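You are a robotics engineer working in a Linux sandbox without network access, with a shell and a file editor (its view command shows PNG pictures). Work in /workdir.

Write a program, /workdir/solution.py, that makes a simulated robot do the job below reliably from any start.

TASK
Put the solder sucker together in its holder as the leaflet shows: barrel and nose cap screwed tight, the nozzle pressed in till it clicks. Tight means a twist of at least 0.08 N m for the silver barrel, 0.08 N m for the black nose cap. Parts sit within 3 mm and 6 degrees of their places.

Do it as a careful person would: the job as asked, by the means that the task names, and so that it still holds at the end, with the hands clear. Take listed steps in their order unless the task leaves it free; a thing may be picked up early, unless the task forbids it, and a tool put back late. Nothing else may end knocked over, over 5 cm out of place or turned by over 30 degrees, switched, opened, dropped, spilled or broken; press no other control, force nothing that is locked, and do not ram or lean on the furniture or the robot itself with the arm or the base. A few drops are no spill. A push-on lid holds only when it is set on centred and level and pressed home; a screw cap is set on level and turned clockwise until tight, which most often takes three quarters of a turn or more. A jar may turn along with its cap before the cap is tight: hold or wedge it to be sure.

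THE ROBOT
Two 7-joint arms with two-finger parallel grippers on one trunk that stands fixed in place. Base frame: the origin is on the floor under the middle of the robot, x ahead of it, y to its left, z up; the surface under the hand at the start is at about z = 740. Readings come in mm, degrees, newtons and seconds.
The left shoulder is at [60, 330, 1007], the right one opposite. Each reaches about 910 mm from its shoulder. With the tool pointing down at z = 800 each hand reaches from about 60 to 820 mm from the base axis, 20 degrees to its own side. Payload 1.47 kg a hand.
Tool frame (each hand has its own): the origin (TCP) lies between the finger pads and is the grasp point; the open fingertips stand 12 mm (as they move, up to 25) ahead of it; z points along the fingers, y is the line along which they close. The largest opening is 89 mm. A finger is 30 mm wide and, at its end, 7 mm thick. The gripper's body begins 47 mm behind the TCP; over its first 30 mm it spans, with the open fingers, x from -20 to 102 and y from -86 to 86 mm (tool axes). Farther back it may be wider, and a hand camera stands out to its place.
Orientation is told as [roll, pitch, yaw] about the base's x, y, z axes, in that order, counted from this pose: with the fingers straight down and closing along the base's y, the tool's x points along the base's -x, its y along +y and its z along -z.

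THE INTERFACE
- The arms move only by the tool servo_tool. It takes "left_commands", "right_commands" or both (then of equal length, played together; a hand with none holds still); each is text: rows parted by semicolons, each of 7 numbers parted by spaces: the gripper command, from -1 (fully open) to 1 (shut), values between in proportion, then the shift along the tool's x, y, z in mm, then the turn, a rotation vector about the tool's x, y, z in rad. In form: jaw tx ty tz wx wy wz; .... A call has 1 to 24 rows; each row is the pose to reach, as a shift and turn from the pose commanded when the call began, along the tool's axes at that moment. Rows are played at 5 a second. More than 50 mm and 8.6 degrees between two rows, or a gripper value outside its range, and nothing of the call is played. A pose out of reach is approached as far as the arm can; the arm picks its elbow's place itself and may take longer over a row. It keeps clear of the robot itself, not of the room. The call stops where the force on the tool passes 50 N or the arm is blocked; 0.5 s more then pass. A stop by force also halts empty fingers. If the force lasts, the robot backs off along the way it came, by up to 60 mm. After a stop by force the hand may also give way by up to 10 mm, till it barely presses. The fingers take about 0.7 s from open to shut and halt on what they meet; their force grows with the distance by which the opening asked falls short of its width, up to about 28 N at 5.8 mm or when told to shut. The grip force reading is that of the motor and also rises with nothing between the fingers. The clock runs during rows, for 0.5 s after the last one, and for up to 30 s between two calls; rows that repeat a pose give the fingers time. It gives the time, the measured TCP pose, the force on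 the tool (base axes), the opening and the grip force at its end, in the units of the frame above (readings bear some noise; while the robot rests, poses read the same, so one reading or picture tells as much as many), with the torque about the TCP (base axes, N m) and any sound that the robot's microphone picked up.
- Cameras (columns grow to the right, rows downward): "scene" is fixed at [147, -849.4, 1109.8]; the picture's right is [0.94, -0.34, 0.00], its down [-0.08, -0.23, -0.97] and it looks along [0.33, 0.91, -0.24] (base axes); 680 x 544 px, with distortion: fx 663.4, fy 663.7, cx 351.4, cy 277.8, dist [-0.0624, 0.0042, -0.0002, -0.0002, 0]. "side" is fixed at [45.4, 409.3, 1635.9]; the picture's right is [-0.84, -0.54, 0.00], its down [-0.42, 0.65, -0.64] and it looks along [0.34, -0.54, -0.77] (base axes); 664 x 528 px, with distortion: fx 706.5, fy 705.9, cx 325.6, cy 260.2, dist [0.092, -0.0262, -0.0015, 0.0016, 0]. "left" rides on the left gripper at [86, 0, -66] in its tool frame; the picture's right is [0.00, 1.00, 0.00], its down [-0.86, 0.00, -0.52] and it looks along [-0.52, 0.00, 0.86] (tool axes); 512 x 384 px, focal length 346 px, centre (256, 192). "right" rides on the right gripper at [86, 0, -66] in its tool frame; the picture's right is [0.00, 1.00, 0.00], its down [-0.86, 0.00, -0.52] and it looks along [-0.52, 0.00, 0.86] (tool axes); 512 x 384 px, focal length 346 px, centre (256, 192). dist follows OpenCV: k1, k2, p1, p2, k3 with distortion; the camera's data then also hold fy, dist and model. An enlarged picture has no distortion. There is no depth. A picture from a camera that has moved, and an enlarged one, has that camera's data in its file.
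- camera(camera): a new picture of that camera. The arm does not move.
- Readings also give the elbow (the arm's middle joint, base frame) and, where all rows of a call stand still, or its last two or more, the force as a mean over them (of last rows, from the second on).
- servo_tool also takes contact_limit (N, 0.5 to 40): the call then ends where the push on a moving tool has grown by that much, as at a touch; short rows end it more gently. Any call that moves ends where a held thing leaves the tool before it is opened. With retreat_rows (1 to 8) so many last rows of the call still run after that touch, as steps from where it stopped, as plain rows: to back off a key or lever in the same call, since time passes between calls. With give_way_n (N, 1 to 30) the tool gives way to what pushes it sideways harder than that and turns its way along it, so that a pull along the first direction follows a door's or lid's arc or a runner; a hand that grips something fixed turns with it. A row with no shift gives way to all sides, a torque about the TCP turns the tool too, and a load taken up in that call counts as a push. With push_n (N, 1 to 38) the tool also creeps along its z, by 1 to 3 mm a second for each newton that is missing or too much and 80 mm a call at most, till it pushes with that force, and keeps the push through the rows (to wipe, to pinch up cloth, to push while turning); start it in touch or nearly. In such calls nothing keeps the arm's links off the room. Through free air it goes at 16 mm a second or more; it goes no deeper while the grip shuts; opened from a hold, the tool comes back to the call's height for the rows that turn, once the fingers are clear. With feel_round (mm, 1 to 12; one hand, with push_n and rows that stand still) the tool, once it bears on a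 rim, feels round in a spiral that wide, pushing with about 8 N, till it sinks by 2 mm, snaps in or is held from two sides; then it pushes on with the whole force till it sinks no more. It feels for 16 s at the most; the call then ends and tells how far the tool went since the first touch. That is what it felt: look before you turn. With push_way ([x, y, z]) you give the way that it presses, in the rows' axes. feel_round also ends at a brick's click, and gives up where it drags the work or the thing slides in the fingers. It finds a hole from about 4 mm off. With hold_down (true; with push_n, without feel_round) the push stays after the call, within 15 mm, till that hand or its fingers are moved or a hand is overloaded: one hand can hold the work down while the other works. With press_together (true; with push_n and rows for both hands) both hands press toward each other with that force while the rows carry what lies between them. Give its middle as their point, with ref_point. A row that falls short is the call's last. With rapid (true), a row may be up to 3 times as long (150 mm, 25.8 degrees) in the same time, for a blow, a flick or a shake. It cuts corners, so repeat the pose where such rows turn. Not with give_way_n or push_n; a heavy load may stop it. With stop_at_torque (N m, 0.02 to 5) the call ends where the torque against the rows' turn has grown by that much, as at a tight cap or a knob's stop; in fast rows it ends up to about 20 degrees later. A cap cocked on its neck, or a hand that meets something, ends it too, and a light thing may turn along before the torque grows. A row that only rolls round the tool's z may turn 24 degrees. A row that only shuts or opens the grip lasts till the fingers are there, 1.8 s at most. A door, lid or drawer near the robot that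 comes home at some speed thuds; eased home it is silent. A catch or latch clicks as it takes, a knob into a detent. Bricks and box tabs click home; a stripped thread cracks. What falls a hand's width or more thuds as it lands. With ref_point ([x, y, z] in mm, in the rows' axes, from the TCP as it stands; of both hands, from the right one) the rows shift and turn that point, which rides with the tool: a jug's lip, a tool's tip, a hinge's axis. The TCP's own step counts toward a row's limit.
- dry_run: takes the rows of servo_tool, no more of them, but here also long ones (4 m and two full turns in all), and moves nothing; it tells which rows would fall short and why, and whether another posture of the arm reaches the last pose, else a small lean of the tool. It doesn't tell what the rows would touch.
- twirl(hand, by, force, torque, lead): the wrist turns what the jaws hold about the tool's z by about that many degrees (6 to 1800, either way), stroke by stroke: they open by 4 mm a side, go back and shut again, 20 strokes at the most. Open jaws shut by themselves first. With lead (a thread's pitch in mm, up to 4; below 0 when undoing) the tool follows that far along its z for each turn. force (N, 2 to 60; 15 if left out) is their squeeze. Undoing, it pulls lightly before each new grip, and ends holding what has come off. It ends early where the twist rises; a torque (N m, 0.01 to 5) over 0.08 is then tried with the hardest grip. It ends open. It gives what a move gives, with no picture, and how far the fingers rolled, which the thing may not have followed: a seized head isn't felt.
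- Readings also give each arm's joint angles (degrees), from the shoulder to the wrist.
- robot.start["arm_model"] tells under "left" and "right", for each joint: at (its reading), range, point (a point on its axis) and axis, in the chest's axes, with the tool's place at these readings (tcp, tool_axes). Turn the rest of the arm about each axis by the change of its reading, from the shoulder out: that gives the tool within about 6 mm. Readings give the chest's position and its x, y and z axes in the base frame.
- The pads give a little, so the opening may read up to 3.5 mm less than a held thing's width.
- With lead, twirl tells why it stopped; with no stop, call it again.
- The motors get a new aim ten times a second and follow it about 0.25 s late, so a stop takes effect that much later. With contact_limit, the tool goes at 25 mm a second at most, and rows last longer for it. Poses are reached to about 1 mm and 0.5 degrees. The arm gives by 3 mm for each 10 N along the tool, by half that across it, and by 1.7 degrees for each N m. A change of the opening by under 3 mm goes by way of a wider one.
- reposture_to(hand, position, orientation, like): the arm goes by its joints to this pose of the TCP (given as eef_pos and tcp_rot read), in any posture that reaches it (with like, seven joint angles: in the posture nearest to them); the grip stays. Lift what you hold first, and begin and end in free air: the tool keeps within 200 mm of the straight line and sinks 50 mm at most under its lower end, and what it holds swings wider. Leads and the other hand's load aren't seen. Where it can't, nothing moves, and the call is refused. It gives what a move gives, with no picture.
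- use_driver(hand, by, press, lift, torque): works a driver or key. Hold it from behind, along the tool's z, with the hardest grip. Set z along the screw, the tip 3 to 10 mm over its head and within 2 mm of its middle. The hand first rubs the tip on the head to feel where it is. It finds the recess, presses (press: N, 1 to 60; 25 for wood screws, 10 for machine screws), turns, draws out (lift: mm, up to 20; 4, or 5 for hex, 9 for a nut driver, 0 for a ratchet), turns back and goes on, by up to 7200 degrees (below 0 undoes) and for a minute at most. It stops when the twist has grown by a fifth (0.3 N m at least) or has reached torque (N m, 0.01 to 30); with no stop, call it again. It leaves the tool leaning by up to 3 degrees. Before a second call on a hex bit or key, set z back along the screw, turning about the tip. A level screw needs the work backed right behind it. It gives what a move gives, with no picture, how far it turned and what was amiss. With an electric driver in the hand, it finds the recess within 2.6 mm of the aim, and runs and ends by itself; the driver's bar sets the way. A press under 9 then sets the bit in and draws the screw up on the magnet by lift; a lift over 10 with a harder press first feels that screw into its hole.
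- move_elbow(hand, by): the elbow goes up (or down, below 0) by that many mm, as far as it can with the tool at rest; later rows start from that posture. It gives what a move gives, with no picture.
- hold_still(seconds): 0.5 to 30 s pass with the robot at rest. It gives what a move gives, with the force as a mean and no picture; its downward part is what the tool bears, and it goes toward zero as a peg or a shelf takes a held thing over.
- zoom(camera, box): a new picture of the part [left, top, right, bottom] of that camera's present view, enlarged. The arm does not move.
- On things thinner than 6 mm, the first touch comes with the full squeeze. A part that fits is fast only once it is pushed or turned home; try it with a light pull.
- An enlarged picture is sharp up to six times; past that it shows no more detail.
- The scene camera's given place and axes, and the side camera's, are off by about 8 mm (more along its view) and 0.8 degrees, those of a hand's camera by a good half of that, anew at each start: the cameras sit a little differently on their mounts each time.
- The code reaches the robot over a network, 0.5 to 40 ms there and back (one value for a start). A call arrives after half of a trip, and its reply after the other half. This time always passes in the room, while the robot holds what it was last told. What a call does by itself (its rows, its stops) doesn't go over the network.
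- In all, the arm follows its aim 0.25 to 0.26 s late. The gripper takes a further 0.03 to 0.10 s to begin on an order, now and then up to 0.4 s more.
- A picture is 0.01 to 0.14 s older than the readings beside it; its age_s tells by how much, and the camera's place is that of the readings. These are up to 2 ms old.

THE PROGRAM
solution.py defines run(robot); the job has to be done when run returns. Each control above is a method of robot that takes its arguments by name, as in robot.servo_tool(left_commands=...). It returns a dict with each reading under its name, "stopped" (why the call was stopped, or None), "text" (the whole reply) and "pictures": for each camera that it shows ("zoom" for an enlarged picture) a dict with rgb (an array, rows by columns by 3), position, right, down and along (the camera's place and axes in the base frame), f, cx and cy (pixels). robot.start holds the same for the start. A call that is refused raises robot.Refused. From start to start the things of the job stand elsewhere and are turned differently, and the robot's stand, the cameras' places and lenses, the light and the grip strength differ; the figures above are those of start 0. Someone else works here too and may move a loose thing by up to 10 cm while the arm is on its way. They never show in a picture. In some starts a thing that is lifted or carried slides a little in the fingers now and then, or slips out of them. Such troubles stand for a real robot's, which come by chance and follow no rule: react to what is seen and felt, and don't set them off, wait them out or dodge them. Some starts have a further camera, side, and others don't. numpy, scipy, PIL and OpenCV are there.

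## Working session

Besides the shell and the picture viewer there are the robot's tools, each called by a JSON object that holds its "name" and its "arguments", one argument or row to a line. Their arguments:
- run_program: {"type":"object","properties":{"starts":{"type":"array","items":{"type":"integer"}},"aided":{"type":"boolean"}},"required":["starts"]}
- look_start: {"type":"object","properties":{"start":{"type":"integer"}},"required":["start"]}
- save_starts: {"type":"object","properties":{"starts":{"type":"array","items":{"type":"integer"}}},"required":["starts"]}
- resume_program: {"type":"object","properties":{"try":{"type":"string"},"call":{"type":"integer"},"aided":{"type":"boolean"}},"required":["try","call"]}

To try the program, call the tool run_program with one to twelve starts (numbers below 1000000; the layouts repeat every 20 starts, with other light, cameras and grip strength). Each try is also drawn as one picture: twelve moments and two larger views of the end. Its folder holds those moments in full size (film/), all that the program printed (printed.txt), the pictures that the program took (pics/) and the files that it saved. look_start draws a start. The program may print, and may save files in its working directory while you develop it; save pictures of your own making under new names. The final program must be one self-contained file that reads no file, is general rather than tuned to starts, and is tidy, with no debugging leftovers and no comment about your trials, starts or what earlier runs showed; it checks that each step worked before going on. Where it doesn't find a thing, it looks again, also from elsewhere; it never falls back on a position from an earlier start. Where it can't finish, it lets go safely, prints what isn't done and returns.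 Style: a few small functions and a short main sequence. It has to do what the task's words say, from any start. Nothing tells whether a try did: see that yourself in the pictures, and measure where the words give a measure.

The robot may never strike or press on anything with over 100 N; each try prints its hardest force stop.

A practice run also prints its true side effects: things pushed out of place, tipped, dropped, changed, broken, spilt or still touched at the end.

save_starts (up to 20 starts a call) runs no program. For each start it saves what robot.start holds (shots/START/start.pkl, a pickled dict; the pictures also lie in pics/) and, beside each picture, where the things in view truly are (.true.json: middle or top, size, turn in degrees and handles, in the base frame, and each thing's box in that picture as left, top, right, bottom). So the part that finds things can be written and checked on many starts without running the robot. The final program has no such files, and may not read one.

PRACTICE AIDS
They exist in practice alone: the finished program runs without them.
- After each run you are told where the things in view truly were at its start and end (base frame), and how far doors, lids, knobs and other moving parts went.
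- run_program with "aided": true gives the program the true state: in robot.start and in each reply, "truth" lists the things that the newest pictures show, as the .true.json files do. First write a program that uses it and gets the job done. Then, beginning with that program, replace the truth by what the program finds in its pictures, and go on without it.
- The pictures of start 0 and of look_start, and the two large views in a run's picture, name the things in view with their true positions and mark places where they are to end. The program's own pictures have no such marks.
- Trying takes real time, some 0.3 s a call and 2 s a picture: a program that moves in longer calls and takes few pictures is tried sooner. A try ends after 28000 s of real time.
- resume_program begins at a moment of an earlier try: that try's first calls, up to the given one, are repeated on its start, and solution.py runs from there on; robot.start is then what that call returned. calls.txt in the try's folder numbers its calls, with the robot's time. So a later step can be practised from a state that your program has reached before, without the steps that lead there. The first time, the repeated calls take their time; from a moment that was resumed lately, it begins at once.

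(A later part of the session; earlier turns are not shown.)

```bash
cd /workdir; sed -n 1,520p dev/sol.py
```

```text
"""Puts the solder sucker together in its holder.

Things are found by fitting their outlines to the hand cameras' pictures. One hand carries each part;
the other looks on from the side, so that part and opening are measured together before they are joined.
Lengths are in mm; a pose is a 4 x 4 matrix; a part's origin is the middle of its foot, with z up its axis.
"""
from collections import namedtuple
from contextlib import suppress
from itertools import product

import cv2
import numpy as np
from scipy.optimize import least_squares
from scipy.spatial.transform import Rotation

UP = np.array([0., 0., 1.])
TABLE, BLOCK = 740., 766.
GRID_STEP = 1.5
GRID_X, GRID_Y = np.arange(200, 740, GRID_STEP), np.arange(-300, 300, GRID_STEP)
TOOL_DOWN = np.diag([-1., 1., -1.])
TIP = 26.
CAM_AT, CAM_DIP = np.array([86., 0., -66.]), 58.88
_C, _S = np.cos(np.radians(CAM_DIP)), np.sin(np.radians(CAM_DIP))
CAM_AXES = np.array([[0, 1, 0], [-_S, 0, -_C], [-_C, 0, _S]])
# Where the left hand waits (the right one opposite): place, yaw, pitch and the joint angles to keep near to.
POSTURES = {'work': ((430, 360, 1100), 45, 0, [-100, 35, 120, 113, -25, 92, -115]),
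            'watch': ((430, 450, 1100), 270, -30, [58, 8, -48, 114, 51, 63, 76])}
OVERVIEW_SHIFTS = (0, 0, -50, 50, 0)
SCREWED, THREAD, TORQUE = ('barrel', 'cap'), 3., .15
RANDOM = np.random.default_rng(0)

# An upright prism with rounded corners: also a cylinder (hx = hy = 0), a cone (r_top) or a mere rim (z0 = z1).
Solid = namedtuple('Solid', 'z0 z1 r hx hy x y r_top', defaults=(0, 0, 0, 0, None))
# rests: heights at which its foot may stand. cue: the channel in which it stands out, by how much, from and to which
# height. width, depth: what the fingers take hold of. split: how far up from its foot a second hand may hold it.
# seat: its foot's height in the finished sucker.
Kind = namedtuple('Kind', 'solids height rests cue width depth split seat', defaults=(None,) * 6)
HOLDER = Kind([Solid(0, 40, 1, 18.2, 20.5), Solid(0, 3.5, .5, 11.2, 43), Solid(40, 40, .5, 8.7, 11),
               Solid(5, 5, 4.4, y=34.2), Solid(5, 5, 4.4, y=-34.2)], 40, cue=(None, 1, 0, 40))
PARTS = {
    'handle': Kind([Solid(0, 42.5, 3, 4.8, 7.4), Solid(43, 79.6, 10.4), Solid(79.6, 87.7, 7.8),
                    Solid(87.7, 87.7, 3.4), Solid(58.6, 67.4, .5, 1.2, 3.1, -11.4)],
                   88, [TABLE + 5], ('yellow', -.4, 45, 85), width=21, depth=27, split=55, seat=0),
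    'piston': Kind([Solid(1.2, 60.2, 2.4), Solid(60.2, 74.7, 7.45), Solid(68, 68, 7.5)],
                   76, [TABLE + 5], ('yellow', .25, 60, 76), width=15.2, depth=13, split=66, seat=28),
    'barrel': Kind([Solid(0, 75, 9.65), Solid(75, 75, 8.4)],
                   75, [TABLE, BLOCK], (None, 1, 0, 75), width=19, depth=26, split=44, seat=80),
    'spring': Kind([Solid(.5, 39.3, 6.5)],
                   40, [TABLE, BLOCK], ('wiry', .4, 0, 40), width=13.7, depth=12, split=24, seat=104),
    'filter': Kind([Solid(0, 10, 7.25)],
                   10, [BLOCK, TABLE], ('yellow', .25, 0, 10), width=14.9, depth=5.5, split=4, seat=144),
    'cap': Kind([Solid(0, 15.8, 12.15), Solid(15.8, 15.8, 3.6), Solid(0, 0, 10)],
                16, [BLOCK, TABLE], ('light', -.4, 0, 16), width=24.3, depth=11, split=6, seat=147),
    'nozzle': Kind([Solid(0, 6, 2.6), Solid(6, 14.5, 5.9), Solid(14.5, 18.4, 5.9, r_top=3),
                    Solid(18.4, 27.6, 3, r_top=2), Solid(27.6, 27.6, 1)],
                   28, [BLOCK - 6], ('light', .2, 15, 22), width=12, depth=19, split=10, seat=157),
}
BLOCK_TOP = ([Solid(0, BLOCK - 1, 5000)], np.eye(4))
# The parts block, seen from the middle between its holes for nozzle and piston, and the bearing from one to the other.
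BLOCK_PLAN, HOLES_BEARING = [Solid(-500, 500, 1, 79, 69, 1, 1.8)], np.radians(39.2)


class Trouble(Exception):
    """A step did not work."""


# ---------------------------------------------------------------- geometry

def spin(vec):
    return Rotation.from_rotvec(vec).as_matrix()


def turn_of(rot):
    return Rotation.from_matrix(rot).as_rotvec()


def frame(pos=(0, 0, 0), rot=np.eye(3)):
    pose = np.eye(4)
    pose[:3, :3], pose[:3, 3] = rot, pos
    return pose


def carry(pose, points):
    return points @ pose[:3, :3].T + pose[:3, 3]


def raised(pose, by):
    return frame(UP * by) @ pose


def attitude(yaw, pitch=0., roll=0.):
    return Rotation.from_euler('xyz', [roll, pitch, yaw], degrees=True).as_matrix() @ TOOL_DOWN


def tipped(way, to):
    """The least rotation that takes one direction to another."""
    axis = np.cross(way, to)
    return spin(axis / (np.linalg.norm(axis) + 1e-12) * np.arctan2(np.linalg.norm(axis), way @ to))


def yaw_of(pose):
    return np.degrees(np.arctan2(pose[1, 0], pose[0, 0]))


def stands(pose):
    return bool(pose[2, 2] > .7)


def lies(pose):
    return bool(abs(pose[2, 2]) < .7)


def sunk(pose):
    """Whether a part has its foot in a hole of the block."""
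    return stands(pose) and bool(TABLE + 2 < pose[2, 3] < BLOCK - 2)


def flipped(kind, pose):
    """The pose turned end for end."""
    return pose @ frame(UP * kind.height, np.diag([1., -1., -1.]))


def upright(kind):
    return [frame(UP * z) for z in kind.rests]


def fallen(kind):
    """The ways in which a part may come to rest on table or block: on end (the piston on its head), or on its side."""
    on_end = flipped(kind, frame()) if kind is PARTS['piston'] else frame()
    on_side = frame(UP * kind.width / 2, spin([0, -np.pi / 2, 0])) @ frame(-UP * kind.height / 2)
    headings = np.linspace(0, 2 * np.pi, 12 + kind.height // 3, endpoint=False)
    rests = [on_end] + [frame(rot=spin(UP * heading)) @ on_side for heading in headings]
    return [raised(rest, z) for z in (TABLE, BLOCK) for rest in rests]


def gripper(gap):
    """The gripper's solids in the tool's frame."""
    pair = [(-15, TIP, 14, 2.5, gap / 2 + 3.5), (-30, 17, 8, 3, gap / 2 + 10), (-50, -20, 18, 14, gap / 3 + 39)]
    return [Solid(z0, z1, 1, hx, hy, 0, y * side) for z0, z1, hx, hy, y in pair for side in (1, -1)] + [
        Solid(-80, -44, 10, 18, 42), Solid(-220, -80, 44), Solid(-120, -78, 1, 15, 15, -44),
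        Solid(-100, -62, 1, 20, 24, 92), Solid(-140, -85, 1, 25, 8, 60)]


def gap_to(solids, pose, points):
    """How far the points lie outside the solids."""
    x, y, z = np.moveaxis((points - pose[:3, 3]) @ pose[:3, :3], -1, 0)
    gap = np.full(x.shape, np.inf)
    for s in solids:
        if s.z1 > s.z0:
            r = s.r if s.r_top is None else np.interp(z, (s.z0, s.z1), (s.r, s.r_top))
            aside = np.hypot(np.maximum(abs(x - s.x) - s.hx, 0), np.maximum(abs(y - s.y) - s.hy, 0)) - r
            gap = np.minimum(gap, np.maximum(aside, np.maximum(s.z0 - z, z - s.z1)))
    return gap


def ring(solid, angles, z, r):
    c, s = np.cos(angles), np.sin(angles)
    return np.c_[solid.x + np.sign(c) * solid.hx + r * c, solid.y + np.sign(s) * solid.hy + r * s, np.full(len(c), z)]


def circle(r, z=0., count=36):
    return ring(Solid(0, 0, 0), np.arange(count) * 2 * np.pi / count, z, r)


def outline(solids, pose, eye, spacing, blockers=()):
    """Points on those edges of the solids that show from the eye, and the edges' directions, in their own frame."""
    x, y, _ = (eye - pose[:3, 3]) @ pose[:3, :3]
    angles = np.arctan2(y, x) + np.linspace(-np.pi / 2, 1.5 * np.pi, 73)
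    points, ways = [], []
    for s in solids:
        low, high = ring(s, angles, s.z0, s.r), ring(s, angles, s.z1, s.r_top or s.r)
        for line in [high] if s.z0 == s.z1 else [high, low, np.array([low[0], high[0]]), np.array([low[36], high[36]])]:
            steps = np.diff(line, axis=0)
            run = np.r_[0, np.cumsum(np.linalg.norm(steps, axis=1))]
            count = int(run[-1] / spacing) + 1
            at = (np.arange(count) + .5) * run[-1] / count
            k = np.searchsorted(run, at) - 1
            ways.append(steps[k] / np.diff(run)[k, None])
            points.append(line[k] + ways[-1] * (at - run[k])[:, None])
    points, ways = np.vstack(points), np.vstack(ways)
    world = carry(pose, points)
    sight = (eye - world) / np.linalg.norm(eye - world, axis=1, keepdims=True)
    rays = world[:, None] + sight[:, None] * np.r_[np.arange(.8, 6), np.arange(7, 30, 2), np.arange(30, 90, 5)][:, None]
    seen = gap_to(solids, pose, rays).min(1) > -.25
    for other, place in blockers:
        seen &= gap_to(other, place, rays).min(1) > .1
    return points[seen], ways[seen]


# ---------------------------------------------------------------- pictures

class View:
    """A hand camera's picture and where it was taken from."""

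    def __init__(self, pic, hand):
        self.rgb, self.f, self.centre = pic['rgb'], pic['f'], np.array([pic['cx'], pic['cy']]) - .5
        self.tool = frame(hand.pos, np.array([pic['right'], pic['down'], pic['along']]).T @ CAM_AXES)
        self.hand, self.fields, self.earlier = hand.name, {}, None
        self.set_mount(hand.mount)

    def set_mount(self, mount):
        self.pos = carry(self.tool, CAM_AT + mount[:3])
        lens = np.array([[self.f, 0, self.centre[0]], [0, self.f, self.centre[1]], [0, 0, 1]])
        lens = lens @ spin(mount[3:]) @ CAM_AXES @ self.tool[:3, :3].T
        self.matrix = np.c_[lens, -lens @ self.pos]

    def project(self, points):
        p = carry(self.matrix, points)
        return p[..., :2] / np.maximum(p[..., 2:], 1)

    def shows(self, pixels):
        return ((pixels > 2) & (pixels < np.array(self.rgb.shape[1::-1]) - 3)).all(-1)

    def channel(self, name, scale=1., way=None):
        """The picture's 'colour', or how 'new', 'wiry' (along a way, in degrees), 'light' or 'yellow' it is."""
        rgb = self.rgb.astype(np.float32)
        if name == 'colour':
            return np.sqrt(rgb + 4)
        if name == 'new':
            marks = circle(200, BLOCK, 4) + [450, 0, 0]
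            warp = cv2.getPerspectiveTransform(*(np.float32(view.project(marks)) for view in (self.earlier, self)))
            old = cv2.warpPerspective(self.earlier.channel('colour'), warp, rgb.shape[1::-1],
                                      borderMode=cv2.BORDER_REPLICATE)
            return abs(cv2.GaussianBlur(self.channel('colour') - old, (0, 0), 1.5)).max(2)
        if name == 'wiry':
            grey = cv2.GaussianBlur(np.sqrt(rgb.mean(2) + 4), (0, 0), max(.15 * scale, .6))
            v, u = np.mgrid[-20:21, -20:21] if scale < 8 else np.mgrid[-50:51, -50:51]
            span = np.hypot(u, v) < 1.8 * scale
            if way is not None:
                across = u * np.sin(np.radians(way)) - v * np.cos(np.radians(way))
                span = (np.hypot(u, v) < 2.1 * scale) & (abs(across) < .7)
            closed, opened = (cv2.morphologyEx(grey, op, np.uint8(span)) for op in (cv2.MORPH_CLOSE, cv2.MORPH_OPEN))
            return np.sqrt(np.maximum(closed - opened, 0) + .1)
        blue = np.log(rgb[..., 2] + 10)
        return blue if name == 'light' else np.log(rgb[..., 1] + 10) - blue

    def sample(self, name, points):
        """A channel's values at a table of points."""
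        return cv2.remap(self.channel(name), self.project(np.array(points)).astype(np.float32), None, cv2.INTER_LINEAR)

    def spots(self, name, point):
        """How much a small spot stands out, with the point shifted to each place of the grid; NaN if unseen."""
        if name not in self.fields:
            self.fields[name] = np.ones(self.rgb.shape[:2], np.float32)
            if name:
                scale = .9 * self.f / (self.pos[2] - TABLE)
                image = self.channel(name, scale)
                spot, around = (cv2.GaussianBlur(image, (0, 0), size * scale) for size in (2, 14))
                self.fields[name] = spot - around
        cells = np.c_[[0, GRID_STEP, 0, 0], [GRID_STEP, 0, 0, 0], [*(point + [GRID_X[0], GRID_Y[0], 0]), 1]]
        return cv2.warpPerspective(self.fields[name], self.matrix @ cells, (len(GRID_Y), len(GRID_X)),
                                   flags=cv2.INTER_LINEAR | cv2.WARP_INVERSE_MAP, borderValue=np.nan)

    def edges(self, name, scale, blur, way):
        """Each pixel's edge direction, as a doubled angle, scaled by how much that edge stands out."""
        blur = 1.3 ** max(round(np.log(blur * scale) / np.log(1.3)), 0)
        if (name, blur, way) not in self.fields:
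            soft = cv2.GaussianBlur(self.channel(name, scale, way), (0, 0), blur)
            xx = xy = yy = 0
            for layer in cv2.split(soft):
                gx, gy = cv2.Sobel(layer, -1, 1, 0), cv2.Sobel(layer, -1, 0, 1)
                xx, xy, yy = xx + gx * gx, xy + gx * gy, yy + gy * gy
            power = xx + yy
            usual = .45 * power + 2 * cv2.GaussianBlur(power, (0, 0), 2.5 * blur) + 6 * np.median(power[::4, ::4])
            self.fields[name, blur, way] = np.dstack([yy - xx, -2 * xy]) / (usual[..., None] + 1e-6)
        return self.fields[name, blur, way]

    def match(self, kind, probes, pose, trials, blur):
        """The picture's summed agreement with the probes for each trial near the pose, and the probes' weight."""
        points, ways = probes
        if not len(points):
            return np.zeros(len(trials)), 0
        pixels = self.project(carry(pose, points))
        du, dv = (self.project(carry(pose, points + ways * .1)) - pixels).T
        scale = self.f / np.linalg.norm(pose[:3, 3] - self.pos)
        weight = np.minimum(np.hypot(du, dv) * 15 / scale, 1) * self.shows(pixels)
        angle = 2 * np.arctan2(dv, du)
        rows = (self.matrix @ trials).transpose(1, 0, 2).astype(np.float32)
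        u, v, w = rows @ np.c_[points, np.ones(len(points))].T.astype(np.float32)
        name, way = 'wiry' if kind is PARTS['spring'] else 'colour', None
        du, dv = np.diff(self.project(carry(pose, np.outer([0, 1], UP))), axis=0)[0]
        if name == 'wiry' and np.hypot(du, dv) > max(.65 * scale, 3):
            way = round(np.degrees(np.arctan2(dv, du)) / 5) * 5
        field = self.edges(name, scale, blur, way)
        found = cv2.remap(field, u / w, v / w, cv2.INTER_LINEAR)
        wanted = (np.c_[np.cos(angle), np.sin(angle)] * weight[:, None]).astype(np.float32)
        return found.reshape(len(trials), -1) @ wanted.ravel(), weight.sum()


def refine(kind, pose, views, spread, blockers=(), pivot=0.):
    """How well (0 to about 0.5) the best pose near the given one fits the views, and that pose.

    spread: how far it may shift along (mm) and turn about (degrees) its own axes, at the pivot's height.
    """
    spread = np.r_[spread[:3], np.radians(spread[3:])]

    def poses(samples):
        moved = np.tile(np.eye(4), (len(samples), 1, 1))
        moved[:, :3, :3] = spin(samples[:, 3:] * spread[3:])
        moved[:, :3, 3] = samples[:, :3] * spread[:3] + (UP - moved[:, :3, 2]) * pivot
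        return pose @ moved

    mean, cover = np.zeros(6), np.eye(6)
    for blur, count, rounds in ((.8, 3000, 2), (.45, 800, 4), (.2, 400, 6)):
        near = poses(mean[None])[0]
        probes = [outline(kind.solids, near, view.pos, 1., blockers) for view in views]
        for _ in range(rounds):
            samples = np.vstack([mean, RANDOM.multivariate_normal(mean, cover, count)])
            trials = poses(samples)
            sums, weights = zip(*(view.match(kind, p, near, trials, blur) for view, p in zip(views, probes)))
            scores = sum(sums) / (sum(weights) + 20)
            best = samples[np.argsort(.002 * (samples ** 2).sum(1) - scores)[:30]]
            mean, cover = best[:10].mean(0), np.cov(best.T) * 1.3 + cover * .02
    return scores[0], poses(mean[None])[0]


def scan(kind, view, rest, new):
    """A view's vote for the thing being (newly) at each place of the grid, and whether it sees that place."""
    cue = 1.
    for name, need, low, high in [kind.cue] + [('new', .6, 0, kind.height)] * new:
        along = [view.spots(name, carry(rest, UP * z)) for z in np.linspace(low, high, 5)]
        cue = cue * np.clip(np.mean(along, 0) / need, 0, 1)
    score, seen = np.zeros(cue.shape), np.isfinite(cue)
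    for top, left in product(range(0, len(GRID_X), 40), range(0, len(GRID_Y), 40)):
        i, j = (np.argwhere(cue[top:top + 40, left:left + 40] > .25) + [top, left]).T
        if len(i):
            shifts = np.c_[GRID_X[i], GRID_Y[j], 0 * i]
            pose, trials = frame(shifts.mean(0)) @ rest, np.tile(rest, (len(shifts), 1, 1))
            trials[:, :3, 3] += shifts
            probes = outline(kind.solids, pose, view.pos, 3., [BLOCK_TOP] * sunk(rest))
            sums, weight = view.match(kind, probes, pose, trials, .7)
            score[i, j] = sums / (weight + 5) * cue[i, j]
    return score, seen


def search(kind, views, rests, slack=3., count=4, new=False):
    """The likeliest poses, each with its score, of a thing that rests in one of the given ways anywhere."""
    votes, voters = np.zeros((2, len(rests), len(GRID_X), len(GRID_Y)), np.float32)
    for view in views:
        for k, rest in enumerate(rests):
            score, seen = scan(kind, view, rest, new)
            wide = cv2.dilate(score, np.ones((2 * int(slack / GRID_STEP) + 1,) * 2))
            votes[k] += np.sqrt(np.maximum(.9 * wide + .1 * score, 0)) * seen
            voters[k] += seen
        view.fields.clear()
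    scores, found = (votes / (voters + .3)) ** 2, []
    for _ in range(count):
        k, i, j = np.unravel_index(scores.argmax(), scores.shape)
        found.append((scores[k, i, j], frame((GRID_X[i], GRID_Y[j], 0)) @ rests[k]))
        alike = np.array([rest[2, 3] == rests[k][2, 3] for rest in rests])
        scores[alike[:, None, None] & (np.hypot(GRID_X[:, None] - GRID_X[i], GRID_Y - GRID_Y[j]) < 15 + slack)] = 0
    return found


def bore_of_nozzle(view, near):
    """The pixel of the dark bore in the nozzle's white tip, or None."""
    grey = cv2.GaussianBlur(view.rgb.min(2).astype(np.float32), (0, 0), 1.2)
    tip = view.project(near + circle(1.5, 0, 12)) - view.project(near)
    rim = np.min([np.roll(grey, np.rint(-d[::-1]).astype(int), (0, 1)) for d in tip], 0)
    contrast = (rim - grey)[30:-30, 30:-30]
    if contrast.max() < 40:
        return None
    v, u = np.array(np.unravel_index(contrast.argmax(), contrast.shape)) + 30
    dark = grey[v - 30:v + 31, u - 30:u + 31] < (grey[v, u] + rim[v, u]) / 2
    labels = cv2.connectedComponents(dark.astype(np.uint8))[1]
    return np.argwhere(labels == labels[30, 30]).mean(0)[::-1] + [u - 30, v - 30]


def face_button(pose, views):
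    """The handle's pose, turned about its axis to where its black button shows; None if it doesn't."""
    angles = np.arange(120) * np.pi / 60
    total, voters = 0, .5
    for view in views:
        blue = view.rgb[..., 2].astype(np.float32) - view.rgb[..., 1]
        rings = np.array([carry(pose, ring(Solid(0, 0, 0), angles + np.pi, z, 10.4)) for z in (46, 48, 59, 62, 72, 75)])
        pixels = view.project(rings).astype(np.float32)
        below, level, above = cv2.remap(blue, pixels, None, cv2.INTER_LINEAR).reshape(3, 2, -1).mean(1)
        out, sight = rings[2] - carry(pose, UP * 59), view.pos - rings[2]
        seen = (out * sight).sum(1) > 1.5 * np.linalg.norm(sight, axis=1)
        total, voters = total + seen * np.clip(1 - level / np.maximum((below + above) / 2, 10), 0, 1), voters + seen
    dark = np.mean([np.roll(total / voters, k) for k in range(-7, 8)], 0)
    return pose @ frame(rot=spin(UP * angles[dark.argmax()])) if dark.max() > .3 else None


# ---------------------------------------------------------------- hands

class Hand:
    def __init__(self, robot, name, state):
        self.robot, self.name, self.state = robot, name, state
        self.side = 1 if name == 'left' else -1
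        self.mount, self.jaw, self.role = np.zeros(6), -1., None
        self.held = self.taken_from = None

    def read(self, key):
        return np.array(self.state[f'{self.name}_{key}'], float)

    @property
    def pos(self):
        return self.read('eef_pos')

    @property
    def pose(self):
        return frame(self.pos, attitude(*self.read('tcp_rot')[::-1]))

    @property
    def body(self):
        return gripper(float(self.read('finger_gap'))), self.pose

    @property
    def load(self):
        return self.pose @ self.held

    @property
    def holding(self):
        return self.held is not None and self.read('finger_gap') > 2

    def is_at(self, goal):
        miss = np.linalg.inv(self.pose) @ goal
        return np.linalg.norm(miss[:3, 3]) < 4 and np.linalg.norm(turn_of(miss[:3, :3])) < .05

    def reach(self, point):
        return np.hypot(point[0] - 60, point[1] - 330 * self.side)

    def least_yaw(self, point):
        """How far the wrist can turn inward over a point."""
        return 9 - np.degrees(np.arctan2(330 - point[1] * self.side, point[0] - 60))

    def call(self, control, **arguments):
        """Uses one of the robot's controls; tells why it was stopped, if it was."""
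        try:
            self.state.update(control(**arguments))
        except self.robot.Refused as refusal:
            raise Trouble(str(refusal)) from refusal
        return self.state['stopped']

    def play(self, poses, **options):
        """One call through the poses."""
        steps = np.linalg.inv(self.pose) @ np.array(poses)
        rows = '; '.join(' '.join(f'{v:.5f}' for v in (self.jaw, *s[:3, 3], *turn_of(s[:3, :3]))) for s in steps)
        return self.call(self.robot.servo_tool, **{self.name + '_commands': rows}, **options)

    def split(self, pose):
        """A pose's yaw, counted as this wrist winds, and its lean."""
        _, _, z, w = Rotation.from_matrix(pose[:3, :3] @ TOOL_DOWN).as_quat()
        least = -.35 if self.read('joint angles')[6] > 90 else -1.2
        yaw = self.side * ((self.side * 2 * np.arctan2(z, w) - least) % (2 * np.pi) + least)
        return np.r_[yaw, turn_of(spin(-yaw * UP) @ pose[:3, :3] @ TOOL_DOWN)]

    def slide(self, goal, step=40., hold=2, **options):
        """Goes straight toward the goal; tells why it was stopped, if it was."""
        for _ in range(6):
            start, a, b = self.pos, self.split(self.pose), self.split(goal)
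            count = int(max(np.linalg.norm(goal[:3, 3] - start) / step, np.linalg.norm(b - a) / .12)) + 1
            shares = np.minimum(np.arange(1, count + 1 + hold) / count, 1)[:24, None]
            path = [frame(p, spin(w[0] * UP) @ spin(w[1:]) @ TOOL_DOWN)
                    for p, w in zip(start + (goal[:3, 3] - start) * shares, a + (b - a) * shares)]
            stopped = self.play(path, **options)
            if stopped or count <= 24:
                return stopped

    def move(self, goal, **options):
        """Goes to the goal through free air."""
        for _ in range(3):
            stopped = self.slide(goal, **options)
            if stopped:
                break
            if self.is_at(goal):
                return
        raise Trouble(f'the {self.name} hand did not get to {goal[:3, 3].round()}: {stopped or "out of reach"}')

    def near(self, goal):
        """Goes as near to the goal as the arm reaches."""
        stopped = self.slide(goal)
        if stopped:
            raise Trouble(stopped)

    def nudge(self, shift):
        """A small step; gives the force on the tool after it."""
        stopped = self.play([frame(np.clip(shift, -10, 10)) @ self.pose] * 3)
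        if stopped:
            raise Trouble(stopped)
        return self.read('mean force')

    def settle(self, goal, within=.6):
        """Brings the fingertips to where the goal has them."""
        for _ in range(4):
            miss = carry(goal, UP * TIP) - carry(self.pose, UP * TIP)
            if np.linalg.norm(miss) > within and np.linalg.norm(self.nudge(miss * .8)) > 3:
                raise Trouble('the fingers have met something')

    def grip(self, gap):
        self.jaw = float(np.clip(1 - 2 * gap / 89, -1, 1))
        self.play([self.pose] * 4)
        return float(self.read('finger_gap'))

    def release(self, kind):
        """Takes the push off the part, opens and lifts the fingers clear of it."""
        for _ in range(6):
            push = self.nudge(np.zeros(3))[2]
            if push < 2:
                break
            self.nudge(UP * push / 3.3)
        self.grip(kind.width + 12)
        self.held = None
        self.move(raised(self.pose, 45), step=15)

    def park(self, role):
        """Goes up to its own side, to 'work' or to 'watch' from there; an empty hand takes that role's posture."""
        (x, y, z), yaw, pitch, like = POSTURES[role]
        place, turn = [x, y * self.side, z], [0, pitch, (yaw * self.side + 180) % 360 - 180]
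        goal = frame(place, attitude(yaw * self.side, pitch))
        if role == self.role and self.is_at(goal):
            return
        if self.role not in (None, role):
            self.park(self.role)
        if self.pos[2] < 1040:
            self.slide(raised(self.pose, 1060 - self.pos[2]))
        if self.role:
            self.slide(goal if role == self.role else frame(place, self.pose[:3, :3]))
        if self.held is None:
```

```bash
cd /workdir; sed -n 520,1013p dev/sol.py
```

```text
        if self.held is None:
            if self.jaw > -1:
                self.grip(89)
            with suppress(Trouble):
                self.call(self.robot.reposture_to, hand=self.name, position=place, orientation=turn, like=like)
        if not self.is_at(goal):
            self.near(goal)
        self.role = role

    def zoom(self, box):
        return self.robot.zoom(camera=self.name, box=[int(v) for v in box])['pictures']['zoom']

    def look(self, at, half):
        """An enlarged picture of what lies within half of a point."""
        c = spin(self.mount[3:]) @ CAM_AXES @ (carry(np.linalg.inv(self.pose), at) - CAM_AT - self.mount[:3])
        size = np.clip(half * 346 / c[2], 33, 192) * np.array([4 / 3, 1])
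        middle = np.clip(c[:2] / c[2] * 346 + [256, 192], size, [512, 384] - size)
        return View(self.zoom([*(middle - size), *(middle + size)]), self)

    def panorama(self):
        """The part of the view that is free of the fingers, enlarged three times."""
        canvas, f = np.zeros((768, 1536, 3), np.uint8), 3 * 345.8
        for left, top in ((left, top) for left in (0, 170, 341) for top in (0, 128)):
            pic = self.zoom([left, top, left + 171, top + 128])
            k = f / pic['f']
            warp = np.array([[k, 0, 767.5 - k * (pic['cx'] - .5)], [0, k, 575.5 - k * (pic['cy'] - .5)]])
            cv2.warpAffine(pic['rgb'], warp, (1536, 768), canvas, borderMode=cv2.BORDER_TRANSPARENT)
        return View(dict(pic, rgb=canvas, f=f, cx=768, cy=576), self)


def camera_pose(eye, yaw, dip):
    """The tool's pose that puts its camera there, looking that way."""
    rot = attitude(yaw, dip - CAM_DIP)
    return frame(eye - rot @ CAM_AT, rot)


def calibrate(hand, tip):
    """Finds how the hand's camera really sits, from seven views of the nozzle's tip; gives the tip's place."""
    views, pixels, guess = [], [], np.r_[tip, hand.mount]

    def errors(x):
        for view in views:
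            view.set_mount(x[3:])
        misses = [(v.project(x[:3]) - p) * np.linalg.norm(x[:3] - v.pos) / v.f for v, p in zip(views, pixels)]
        return np.r_[np.ravel(misses), (x[:3] - tip) * .003, x[3:6] * .01, x[6:] * 10]

    for yaw, pitch, offset in ((0, 0, (0, 0, 130)), (0, 0, (-10, 55, 90)), (0, 0, (10, -55, 90)), (60, 0, (0, 0, 170)),
                               (120, 20, (0, 0, 100)), (120, -15, (-20, 0, 100)), (180, 0, (0, 0, 90))):
        rot = attitude(yaw * hand.side, pitch)
        hand.near(frame(guess[:3] - rot @ offset, rot))
        view = hand.look(guess[:3], 22)
        pixel = bore_of_nozzle(view, guess[:3])
        if pixel is not None:
            views.append(view)
            pixels.append(pixel)
            guess = least_squares(errors, guess, x_scale='jac').x
        elif not views:
            break
    if len(views) < 6 or abs(errors(guess)[:-9]).max() > .5:
        return None
    hand.mount = guess[3:]
    return guess[:3]


# ---------------------------------------------------------------- the job

class Bench:
    """The two hands and what is known of the things."""

    def __init__(self, robot):
        self.state = dict(robot.start)
        self.left, self.right = self.hands = [Hand(robot, name, self.state) for name in ('left', 'right')]
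        self.middle = .3 * (self.left.pos[1] + self.right.pos[1])
        self.loose, self.done, self.first_views = {}, [], []
        self.holder = self.stack = self.block = None
        self.worker, self.wrong_way_up = self.right, False

    @property
    def watcher(self):
        return self.left if self.worker is self.right else self.right

    def choose(self, pose):
        """Gets one hand ready to fetch from a pose and the other to watch, or to take over a fallen part."""
        inserters = self.hands if stands(pose) else self.hands[::-1]
        far = [max(a.reach(pose[:3, 3]), b.reach(self.holder[:3, 3])) for a, b in zip(self.hands, inserters)]
        self.worker = self.right if far[1] < max(far[0], 670) else self.left
        self.watcher.park('watch')
        self.worker.park('work')
        return self.worker

    def watch(self, point, dip, swing=0.):
        """Has the other hand's camera look at a point from its side, swung toward the robot by some degrees."""
        yaw = (270 + swing) * self.watcher.side
        back = Rotation.from_euler('yz', [dip, yaw], degrees=True).apply([-270, 0, 0])
        self.watcher.near(camera_pose(point + back, yaw, dip))

    def overview(self, shift):
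        """Four pictures that cover the bench, from places that are shifted ahead by so much."""
        views = []
        for hand in (self.worker, self.watcher):
            hand.park('work')
        for dip in (88, 62):
            for hand in self.hands:
                hand.near(camera_pose([440 + shift, self.middle + hand.side * 130, 1200], 0, dip))
            views += [hand.panorama() for hand in self.hands]
        for hand in self.hands:
            hand.park('work')
        for view, earlier in zip(views, self.first_views):
            view.earlier = earlier
        return views

    def note(self, views, lost=None):
        """Notes the likeliest places of the loose parts, the plainest finds first; a lost one may have fallen."""
        finds = [(score, name, pose) for name, kind in PARTS.items() if name not in self.done
                 for score, pose in search(kind, views, upright(kind))]
        if lost:
            finds += [(score, lost, pose)
                      for score, pose in search(PARTS[lost], views, fallen(PARTS[lost]), count=12, new=True)]
        self.loose, taken, doubtful = {name: [] for name in PARTS if name not in self.done}, [], []
        for _, name, pose in sorted(finds, key=lambda find: -find[0]):
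            middle = carry(pose, UP * PARTS[name].height / 2)
            unsupported = lies(pose) and (self.floor(middle[None]) == BLOCK) != (middle[2] > BLOCK)
            if unsupported or np.linalg.norm((pose - self.holder)[:2, 3]) < 30:
                continue
            if self.loose[name] or any(np.linalg.norm((pose - other)[:2, 3]) < 18 for other in taken):
                doubtful.append((name, pose))
            else:
                self.loose[name].append(pose)
                taken.append(pose)
        for name, pose in doubtful:
            self.loose[name].append(pose)
        if self.block is None and self.loose['nozzle'] and self.loose['piston']:
            a, b = (self.loose[name][0][:3, 3] for name in ('nozzle', 'piston'))
            self.block = frame((a + b) / 2, spin(UP * (np.arctan2(*(b - a)[1::-1]) - HOLES_BEARING)))

    def floor(self, points):
        """The height of what lies under the points: the block if any of them is over it, else the table."""
        return BLOCK if self.block is None or gap_to(BLOCK_PLAN, self.block, points).min() < 4 else TABLE

    def built(self):
        """What has been put together so far."""
        solids = [s._replace(z0=s.z0 + PARTS[name].seat, z1=s.z1 + PARTS[name].seat)
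                  for name in self.done if name not in ('spring', 'filter') for s in PARTS[name].solids]
        return Kind(solids, max([32.3] + [s.z1 for s in solids]))

    def things(self, but=None):
        """Solids and poses of all that stands on the bench."""
        return [(HOLDER.solids, self.holder), (self.built().solids, self.stack)] + [
            (PARTS[name].solids, poses[0]) for name, poses in self.loose.items() if name != but and poses]

    def clear_height(self):
        return max(self.stack[2, 3] + self.built().height, TABLE + 95) + 25


def calibrate_cameras(bench, views):
    """Calibrates both hands' cameras on the nozzle; tells whether it was found."""
    nozzle = PARTS['nozzle']
    for _, pose in search(nozzle, views, upright(nozzle), slack=8):
        tip = carry(pose, UP * nozzle.height)
        for hand in bench.hands:
            if tip is not None and not hand.mount.any():
                tip = calibrate(hand, tip)
                hand.park('work')
        if tip is not None:
            for view in views:
                view.set_mount(getattr(bench, view.hand).mount)
            return True
    return False


def find_holder(bench, views):
    """Measures the holder from close by; tells whether it was found."""
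    hand = bench.right
    rests = [frame(UP * TABLE, spin(UP * np.radians(yaw))) for yaw in range(-20, 21, 10)]
    for _, pose in search(HOLDER, views, rests):
        top, near = carry(pose, UP * 25), []
        for yaw in (0, -80, -160):
            hand.near(frame(top + UP * 120, attitude(yaw)))
            near.append(hand.look(top, 50))
        score, pose = refine(HOLDER, pose, near, (2, 2, .5, 0, 0, 5))
        if score > .2:
            bench.holder, bench.stack = pose, raised(pose, 7.7)
            return True
    return False


def survey(bench):
    """Finds the holder and the parts, looking from other places if need be."""
    for shift in OVERVIEW_SHIFTS[1:]:
        views = bench.overview(shift)
        if calibrate_cameras(bench, views) and find_holder(bench, views):
            bench.first_views = views
            return bench.note(views)
    raise Trouble('the nozzle or the holder was not found')


def grasp_on_end(bench, hand, name, pose, depth):
    """The tool's pose for taking a part that is on end that leaves the most room to its neighbours."""
    kind = PARTS[name]
    angles, jaws = np.arange(16) * np.pi / 8 + .01, gripper(kind.width + 12)
    corners = np.vstack([ring(s, angles, s.z1, s.r) for s in jaws[:4]])
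    others = np.vstack([carry(place, ring(s, angles, z, s.r)) for solids, place in bench.things(name)
                        for s in solids for z in np.arange(s.z1, s.z0 - 1, -5)])
    yaws = yaw_of(pose) * hand.side + np.array([0, 12, 24, 180]) if name == 'handle' else np.arange(-60, 106, 15)
    yaws, best_yaw = yaws[yaws > hand.least_yaw(pose[:3, 3])] * hand.side, yaw_of(pose) * (name == 'handle')
    choices = []
    for yaw, pitch, offset in product(yaws, (0, -8, 8, -16, 16, -24, 24), (0, -9, 9)):
        rot = tipped(UP, pose[:3, 2]) @ attitude(yaw, pitch)
        grasp = frame(carry(pose, UP * (kind.height - depth)) - rot @ [offset, 0, TIP], rot)
        tips = carry(grasp, corners)
        lift = max(bench.floor(tips) + 2 - tips[:, 2].min(), 0)
        room = gap_to(jaws, raised(grasp, lift), others).min()
        awkward = abs(yaw - best_yaw) / 60 + abs(pitch) / 4 + abs(offset) / 1.5 + 8 * lift / depth
        choices.append((min(room, 6) + min(room, 15) / 2 - awkward, raised(grasp, lift)))
    return max(choices, key=lambda c: c[0])[1]


def plan_grasp(bench, hand, name, pose):
    """The tool's pose for taking a part: by its top if it stands, else by its foot."""
    kind, axis = PARTS[name], pose[:3, 2]
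    if stands(pose):
        return grasp_on_end(bench, hand, name, pose, kind.depth)
    if not lies(pose):
        return grasp_on_end(bench, hand, name, flipped(kind, pose), kind.split)
    rot = tipped(axis * [1, 1, 0], axis) @ attitude(np.degrees(np.arctan2(axis[1], axis[0])))
    return frame(carry(pose, UP * (kind.split - 15)) + rot[:, 2] * (min(kind.width / 2 - 2.2, 6) - TIP), rot)


def fit_loose(bench, name, pose, views):
    """Score and pose of a loose part near a pose, taking care which way round it is."""
    kind = PARTS[name]
    lean = 2 if name == 'piston' else .5 * sunk(pose)
    spread, pivot = ((1.5, 3, 3, 8, 5, 0), kind.height / 2) if lies(pose) else ((3, 3, .3, lean, lean, 0), kind.height)
    blockers = bench.things(name) + [BLOCK_TOP] * sunk(pose)
    guesses = [pose] + [flipped(kind, pose)] * (lies(pose) or name == 'cap')
    fits = [refine(kind, guess, views, spread, blockers, pivot) for guess in guesses]
    score, pose = max(fits, key=lambda fit: fit[0])
    if name == 'handle' and score > .22:
        faced = face_button(pose, views)
        if faced is None:
            return score * lies(pose), pose
        return refine(kind, faced, views, (1, 1, .3, .5, .5, 4), blockers, kind.height)
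    return score, pose


def inspect(bench, hand, name, pose):
    """Measures a loose part from close by; gives its pose, or None if it isn't there."""
    kind, views = PARTS[name], []
    middle, half = carry(pose, UP * kind.height * .6), kind.height * (.3 + .2 * lies(pose)) + 22
    yaw = np.degrees(hand.split(plan_grasp(bench, hand, name, pose))[0])
    way = hand.side * (1 if yaw * hand.side < 45 else -1)
    for turn in (180, 60, 0) if name == 'handle' or lies(pose) else (60, 0):
        hand.near(frame([*middle[:2], bench.clear_height() + TIP], attitude(yaw + turn * way)))
        views.append(hand.look(middle, half))
    score, pose = fit_loose(bench, name, pose, views)
    # The longer a lying part is, the more a mere edge looks like it.
    enough = np.interp(kind.height, (28, 75), (.22, .33)) if lies(pose) else .27
    return pose if score > enough else None


def take(hand, name, pose, grasp):
    """Closes in on a part and grips it; gives the way back."""
    kind, by_top = PARTS[name], pose[:3, 2] @ grasp[:3, 2] < -.7
    way = pose[:3, 2] if by_top else -grasp[:3, 2]
    near = frame(way * (max(kind.depth, kind.width) + 8)) @ grasp
    hand.move(near, contact_limit=4)
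    hand.settle(near, 1.5)
    hand.move(frame(way) @ grasp, contact_limit=4)
    hand.settle(grasp)
    hand.grip(kind.width - 3)
    gap = hand.grip(0)
    if abs(gap - kind.width) > 4:
        hand.grip(kind.width + 12)
        raise Trouble(f'the fingers closed to {gap} mm on the {name}')
    if name != 'handle' and by_top:
        pose = frame(pose[:3, 3], tipped(-grasp[:3, 2], pose[:3, 2]) @ grasp[:3, :3] @ TOOL_DOWN)
    hand.held = np.linalg.inv(hand.pose) @ pose
    return way


def hand_over(bench, name):
    """Passes a part that is held by its foot to the other hand, which takes it by its top."""
    giver, taker, kind = bench.worker, bench.watcher, PARTS[name]
    pitch = -45 if lies(giver.load) else -90
    giver.park('watch')
    giver.move(frame([480, 26 * giver.side, 1070], attitude(270 * giver.side, pitch)))
    pose, rot = giver.load, attitude(270 * taker.side, pitch)
    rot = tipped(-rot[:, 2], pose[:3, 2]) @ rot
    grasp = frame(carry(pose, UP * (max(kind.height - kind.depth, kind.split + 1.5) + TIP)), rot)
    taker.grip(kind.width + 12)
    taker.move(grasp @ frame(-UP * 70))
    take(taker, name, pose, grasp)
    spot = carry(giver.taken_from, UP * kind.height / 2)
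    bench.worker, giver.held, taker.taken_from = taker, None, frame([*spot[:2], BLOCK if spot[2] > BLOCK else TABLE])
    giver.grip(kind.width + 12)
    giver.move(giver.pose @ frame(-UP * 50), step=15)
    giver.park('watch')
    taker.park('work')
    taker.move(raised(taker.pose, bench.clear_height() - taker.load[2, 3]))


def pick(bench, name):
    """Gets a part into the working hand, upright and over all the others."""
    kind = PARTS[name]
    for pose in bench.loose[name]:
        hand = bench.choose(pose)
        pose = inspect(bench, hand, name, pose)
        if pose is not None:
            break
    else:
        raise Trouble(f'the {name} was not found')
    grasp = plan_grasp(bench, hand, name, pose)
    hand.grip(kind.width + 12)
    hand.move(raised(grasp, max(hand.pos[2] - grasp[2, 3], 0)))
    way = take(hand, name, pose, grasp)
    hand.taken_from, bench.wrong_way_up = pose, False
    hand.move(frame(way * 28) @ hand.pose, step=8)
    lowest = min(hand.load[2, 3], flipped(kind, hand.load)[2, 3])
    hand.move(raised(hand.pose, bench.clear_height() - lowest))
    if not stands(pose):
        hand_over(bench, name)


def aligned(hand, target, keyed):
    """The tool's pose that brings the held part to the target; unless it is keyed, with the least turn."""
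    if not keyed:
        target = frame(target[:3, 3], tipped(hand.load[:3, 2], target[:3, 2]) @ hand.load[:3, :3])
    return target @ np.linalg.inv(hand.held)


def measure(bench, name):
    """Measures the held part and what it is to go into, with both cameras."""
    hand, kind, built = bench.worker, PARTS[name], bench.built()
    of_part, of_stack, dip = [], [], 20 if built.height < 120 else 6
    for camera, stand in ((hand, None), (bench.watcher, (dip + 6, 20)), (bench.watcher, (dip, 0))):
        if stand:
            bench.watch(carry(bench.stack, UP * (built.height + 10)), *stand)
        of_part.append(camera.look(carry(hand.load, UP * kind.height / 2), kind.height * .5 + 14))
        of_stack += [camera.look(carry(bench.stack, UP * (built.height - 35)), 50)] if bench.done else []
    tilt, roll = kind.height / 60, 7 * (name == 'handle')
    as_taken, as_slid = (refine(kind, hand.load, of_part, spread, [hand.body], kind.height - kind.depth / 2)
                         for spread in ((1.5, 1, 1.5, tilt, tilt, roll), (3, 1, 4, tilt, 6, 2 * roll)))
    score, part = as_slid if as_slid[0] > as_taken[0] + .02 else as_taken
    if score < .12 or not hand.holding:
        raise Trouble(f'the {name} is not in the fingers')
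    hand.held = np.linalg.inv(hand.pose) @ part
    if bench.done:
        blockers = [hand.body, (kind.solids, part), (HOLDER.solids, bench.holder)]
        _, bench.stack = refine(built, bench.stack, of_stack, (.7, .7, 1, .8, .8, 1), blockers, 40)


def lower(hand, axis, mouth, deepest, snaps=False):
    """Feels the held part down an axis, through a mouth at that height; tells whether it went in (and snapped)."""
    firm = 16 if snaps else 6
    for aim in [np.zeros(2), *circle(.7, 0, 3)[:, :2]]:
        force = np.zeros(3)
        for step in range(60):
            *aside, height = (np.linalg.inv(axis) @ hand.load)[:3, 3]
            miss, inside, blocked = aim - aside, height < mouth - 2.2, force[2] > firm
            if not hand.holding:
                raise Trouble('the part has slipped out of the fingers')
            if 'heard: snap' in hand.state['text'] if snaps else inside and (blocked or height < deepest + .6):
                return True
            if blocked or height < deepest:
                break
            if inside or height > mouth + 3:
                down = min(np.clip(abs(height - mouth) / 2, 2, 4), height - deepest + .3)
            else:
                down = 0 if height > mouth + .5 and np.linalg.norm(miss) > .45 and step % 4 else 1.5
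            force = hand.nudge(axis[:3, :3] @ np.r_[.7 * miss + .1 * force[:2], -down]) @ axis[:3, :3]
        hand.nudge(axis[:3, 2] * (force[2] / 3 + mouth + 2.5 - height))
    return False


def insert(bench, name):
    """Carries the held part to the holder, sets it in and lets go."""
    hand, kind, keyed, mouth = bench.worker, PARTS[name], name == 'handle', bench.built().height
    pitch = np.degrees(np.arcsin(hand.load[:3, 2] @ hand.pose[:3, 0]))
    hand.move(frame([*bench.stack[:2, 3], hand.pos[2]], attitude(0, pitch)), step=20)
    for _ in range(5):
        hand.move(aligned(hand, bench.stack @ frame(UP * (mouth + 16)), keyed))
        measure(bench, name)
        hand.move(aligned(hand, bench.stack @ frame(UP * (mouth + 8)), keyed))
        fingertips = carry(np.linalg.inv(hand.held), UP * TIP)[2]
        deepest = max(kind.seat - (5 if name == 'nozzle' else 1), mouth + 1 - fingertips)
        if lower(hand, bench.stack, mouth, deepest, name == 'nozzle'):
            return hand.release(kind)
        hand.move(raised(hand.pose, 10))
    raise Trouble(f'the {name} does not go in')


def screw(bench, name):
    """Takes a new hold on the sucker's axis and turns the part till it is tight."""
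    hand, kind = bench.worker, PARTS[name]
    bench.watcher.park('watch')
    rot = tipped(UP, bench.stack[:3, 2]) @ attitude(0)
    hold = frame(carry(bench.stack, UP * (kind.seat + THREAD + kind.height - kind.depth + TIP)), rot)
    hand.grip(kind.width + 10)
    hand.move(raised(hold, 40))
    hand.move(hold, contact_limit=5)
    hand.settle(hold, .4)
    for _ in range(3):
        hand.call(hand.robot.twirl, hand=hand.name, by=1260, force=20, torque=TORQUE, lead=1)
        if 'rose to the torque' in hand.state['text']:
            return hand.release(kind)
    bench.wrong_way_up = name == 'barrel'
    hand.release(kind)
    raise Trouble(f'the {name} does not get tight')


def in_barrel(bench, name):
    """Looks straight down the barrel for the spring's bright top coil or the filter's yellow."""
    hand, mouth, top = bench.worker, bench.built().height, PARTS[name].seat + PARTS[name].height
    hand.move(camera_pose(carry(bench.stack, UP * (mouth + 160)), 90 * hand.side, 90))
    view = hand.look(carry(bench.stack, UP * mouth), 25)
    _, axis = refine(Kind([Solid(mouth, mouth, r) for r in (8.4, 9.6)], mouth), bench.stack, [view], (2, 2, 0, 0, 0, 0))
    inside, rim = (view.sample('light' if name == 'spring' else 'yellow', [carry(axis, circle(r, z)) for r in radii])
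                   for z, radii in ((top, np.arange(4, 7.2, .3)), (mouth, np.arange(8, 10, .3))))
    if name == 'spring':
        return np.median(inside.max(0)) > np.median(rim.max(0)) - .5
    return np.median(inside[:7].min(0)) > np.median(rim) + .3


def above_seat(bench, name):
    """Looks how far the part stands above its seat in the sucker, and notes it there; infinite if it isn't there."""
    if name in ('spring', 'filter'):
        return 0 if in_barrel(bench, name) else np.inf
    hand, kind = bench.worker, PARTS[name]
    place = bench.stack @ frame(UP * kind.seat)
    top = carry(place, UP * kind.height)
    hand.move(frame(top + UP * 60, attitude(0)))
    bench.watch(top, 26)
    views = [camera.look(top - UP * 15, 35) for camera in bench.hands]
    blockers = [hand.body] + bench.things(name)
    fits = [refine(kind, raised(place, by), views, (.7, .7, 2, 1, 1, 2), blockers, kind.height) for by in (0, 6)]
    score, pose = max(fits, key=lambda fit: fit[0])
    if score < .27 or (pose - place)[2, 3] < -3:
        return np.inf
    if bench.wrong_way_up:
        pose = flipped(kind, pose)
    bench.loose[name].insert(0, pose)
    return (pose - place)[2, 3]


def put_back(bench, name):
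    """Sets a part that is still held down where it was taken from, and opens the fingers."""
    hand, kind, place = bench.worker, PARTS[name], bench.worker.taken_from
    bench.watcher.park('watch')
    if hand.holding:
        mouth = (BLOCK - place[2, 3]) * sunk(place)
        hand.park('work')
        hand.near(aligned(hand, raised(place, bench.clear_height() - TABLE), True))
        hand.slide(aligned(hand, raised(place, mouth + 8), True), contact_limit=5)
        if not (sunk(place) and lower(hand, place, mouth, -1)):
            hand.slide(raised(hand.pose, place[2, 3] - hand.load[2, 3] - 1), step=3, contact_limit=3)
    if hand.jaw > .9:
        hand.release(kind)


def put_in(bench, name):
    """Gets a part into its place; after a mishap it looks over the bench anew and tries again."""
    for shift in (None, *OVERVIEW_SHIFTS):
        try:
            if shift is not None:
                put_back(bench, name)
                bench.note(bench.overview(shift), name)
                bench.choose(bench.holder)
            if shift is None or above_seat(bench, name) > 5:
                pick(bench, name)
                insert(bench, name)
            if name in SCREWED:
                screw(bench, name)
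            if above_seat(bench, name) > 2:
                raise Trouble(f'the {name} does not sit in its place')
            bench.done.append(name)
            del bench.loose[name]
            return
        except Trouble as trouble:
            print(f'A try at the {name} failed: {trouble}')
    put_back(bench, name)
    raise Trouble(f'the {name} could not be put in')


def run(robot):
    bench = Bench(robot)
    try:
        survey(bench)
        for name in PARTS:
            put_in(bench, name)
    except Trouble as trouble:
        print(f'Not put in: {", ".join(name for name in PARTS if name not in bench.done)}; {trouble}')
    for hand in bench.hands:
        with suppress(Trouble):
            hand.park(hand.role or 'work')
```

```bash
cd /workdir; awk 'length>120{print FILENAME": "FNR": "length}' dev/sol.py; python -m pyflakes dev/sol.py 2>&1 | head; grep -n "open(\|pickle\|print(" dev/sol.py; cp dev/sol.py dev/sol_v8.py; cp dev/sol.py solution.py; cmp dev/sol.py solution.py && echo same
```

```text
python3.13: No module named pyflakes
998:            print(f'A try at the {name} failed: {trouble}')
1010:        print(f'Not put in: {", ".join(name for name in PARTS if name not in bench.done)}; {trouble}')
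same
```

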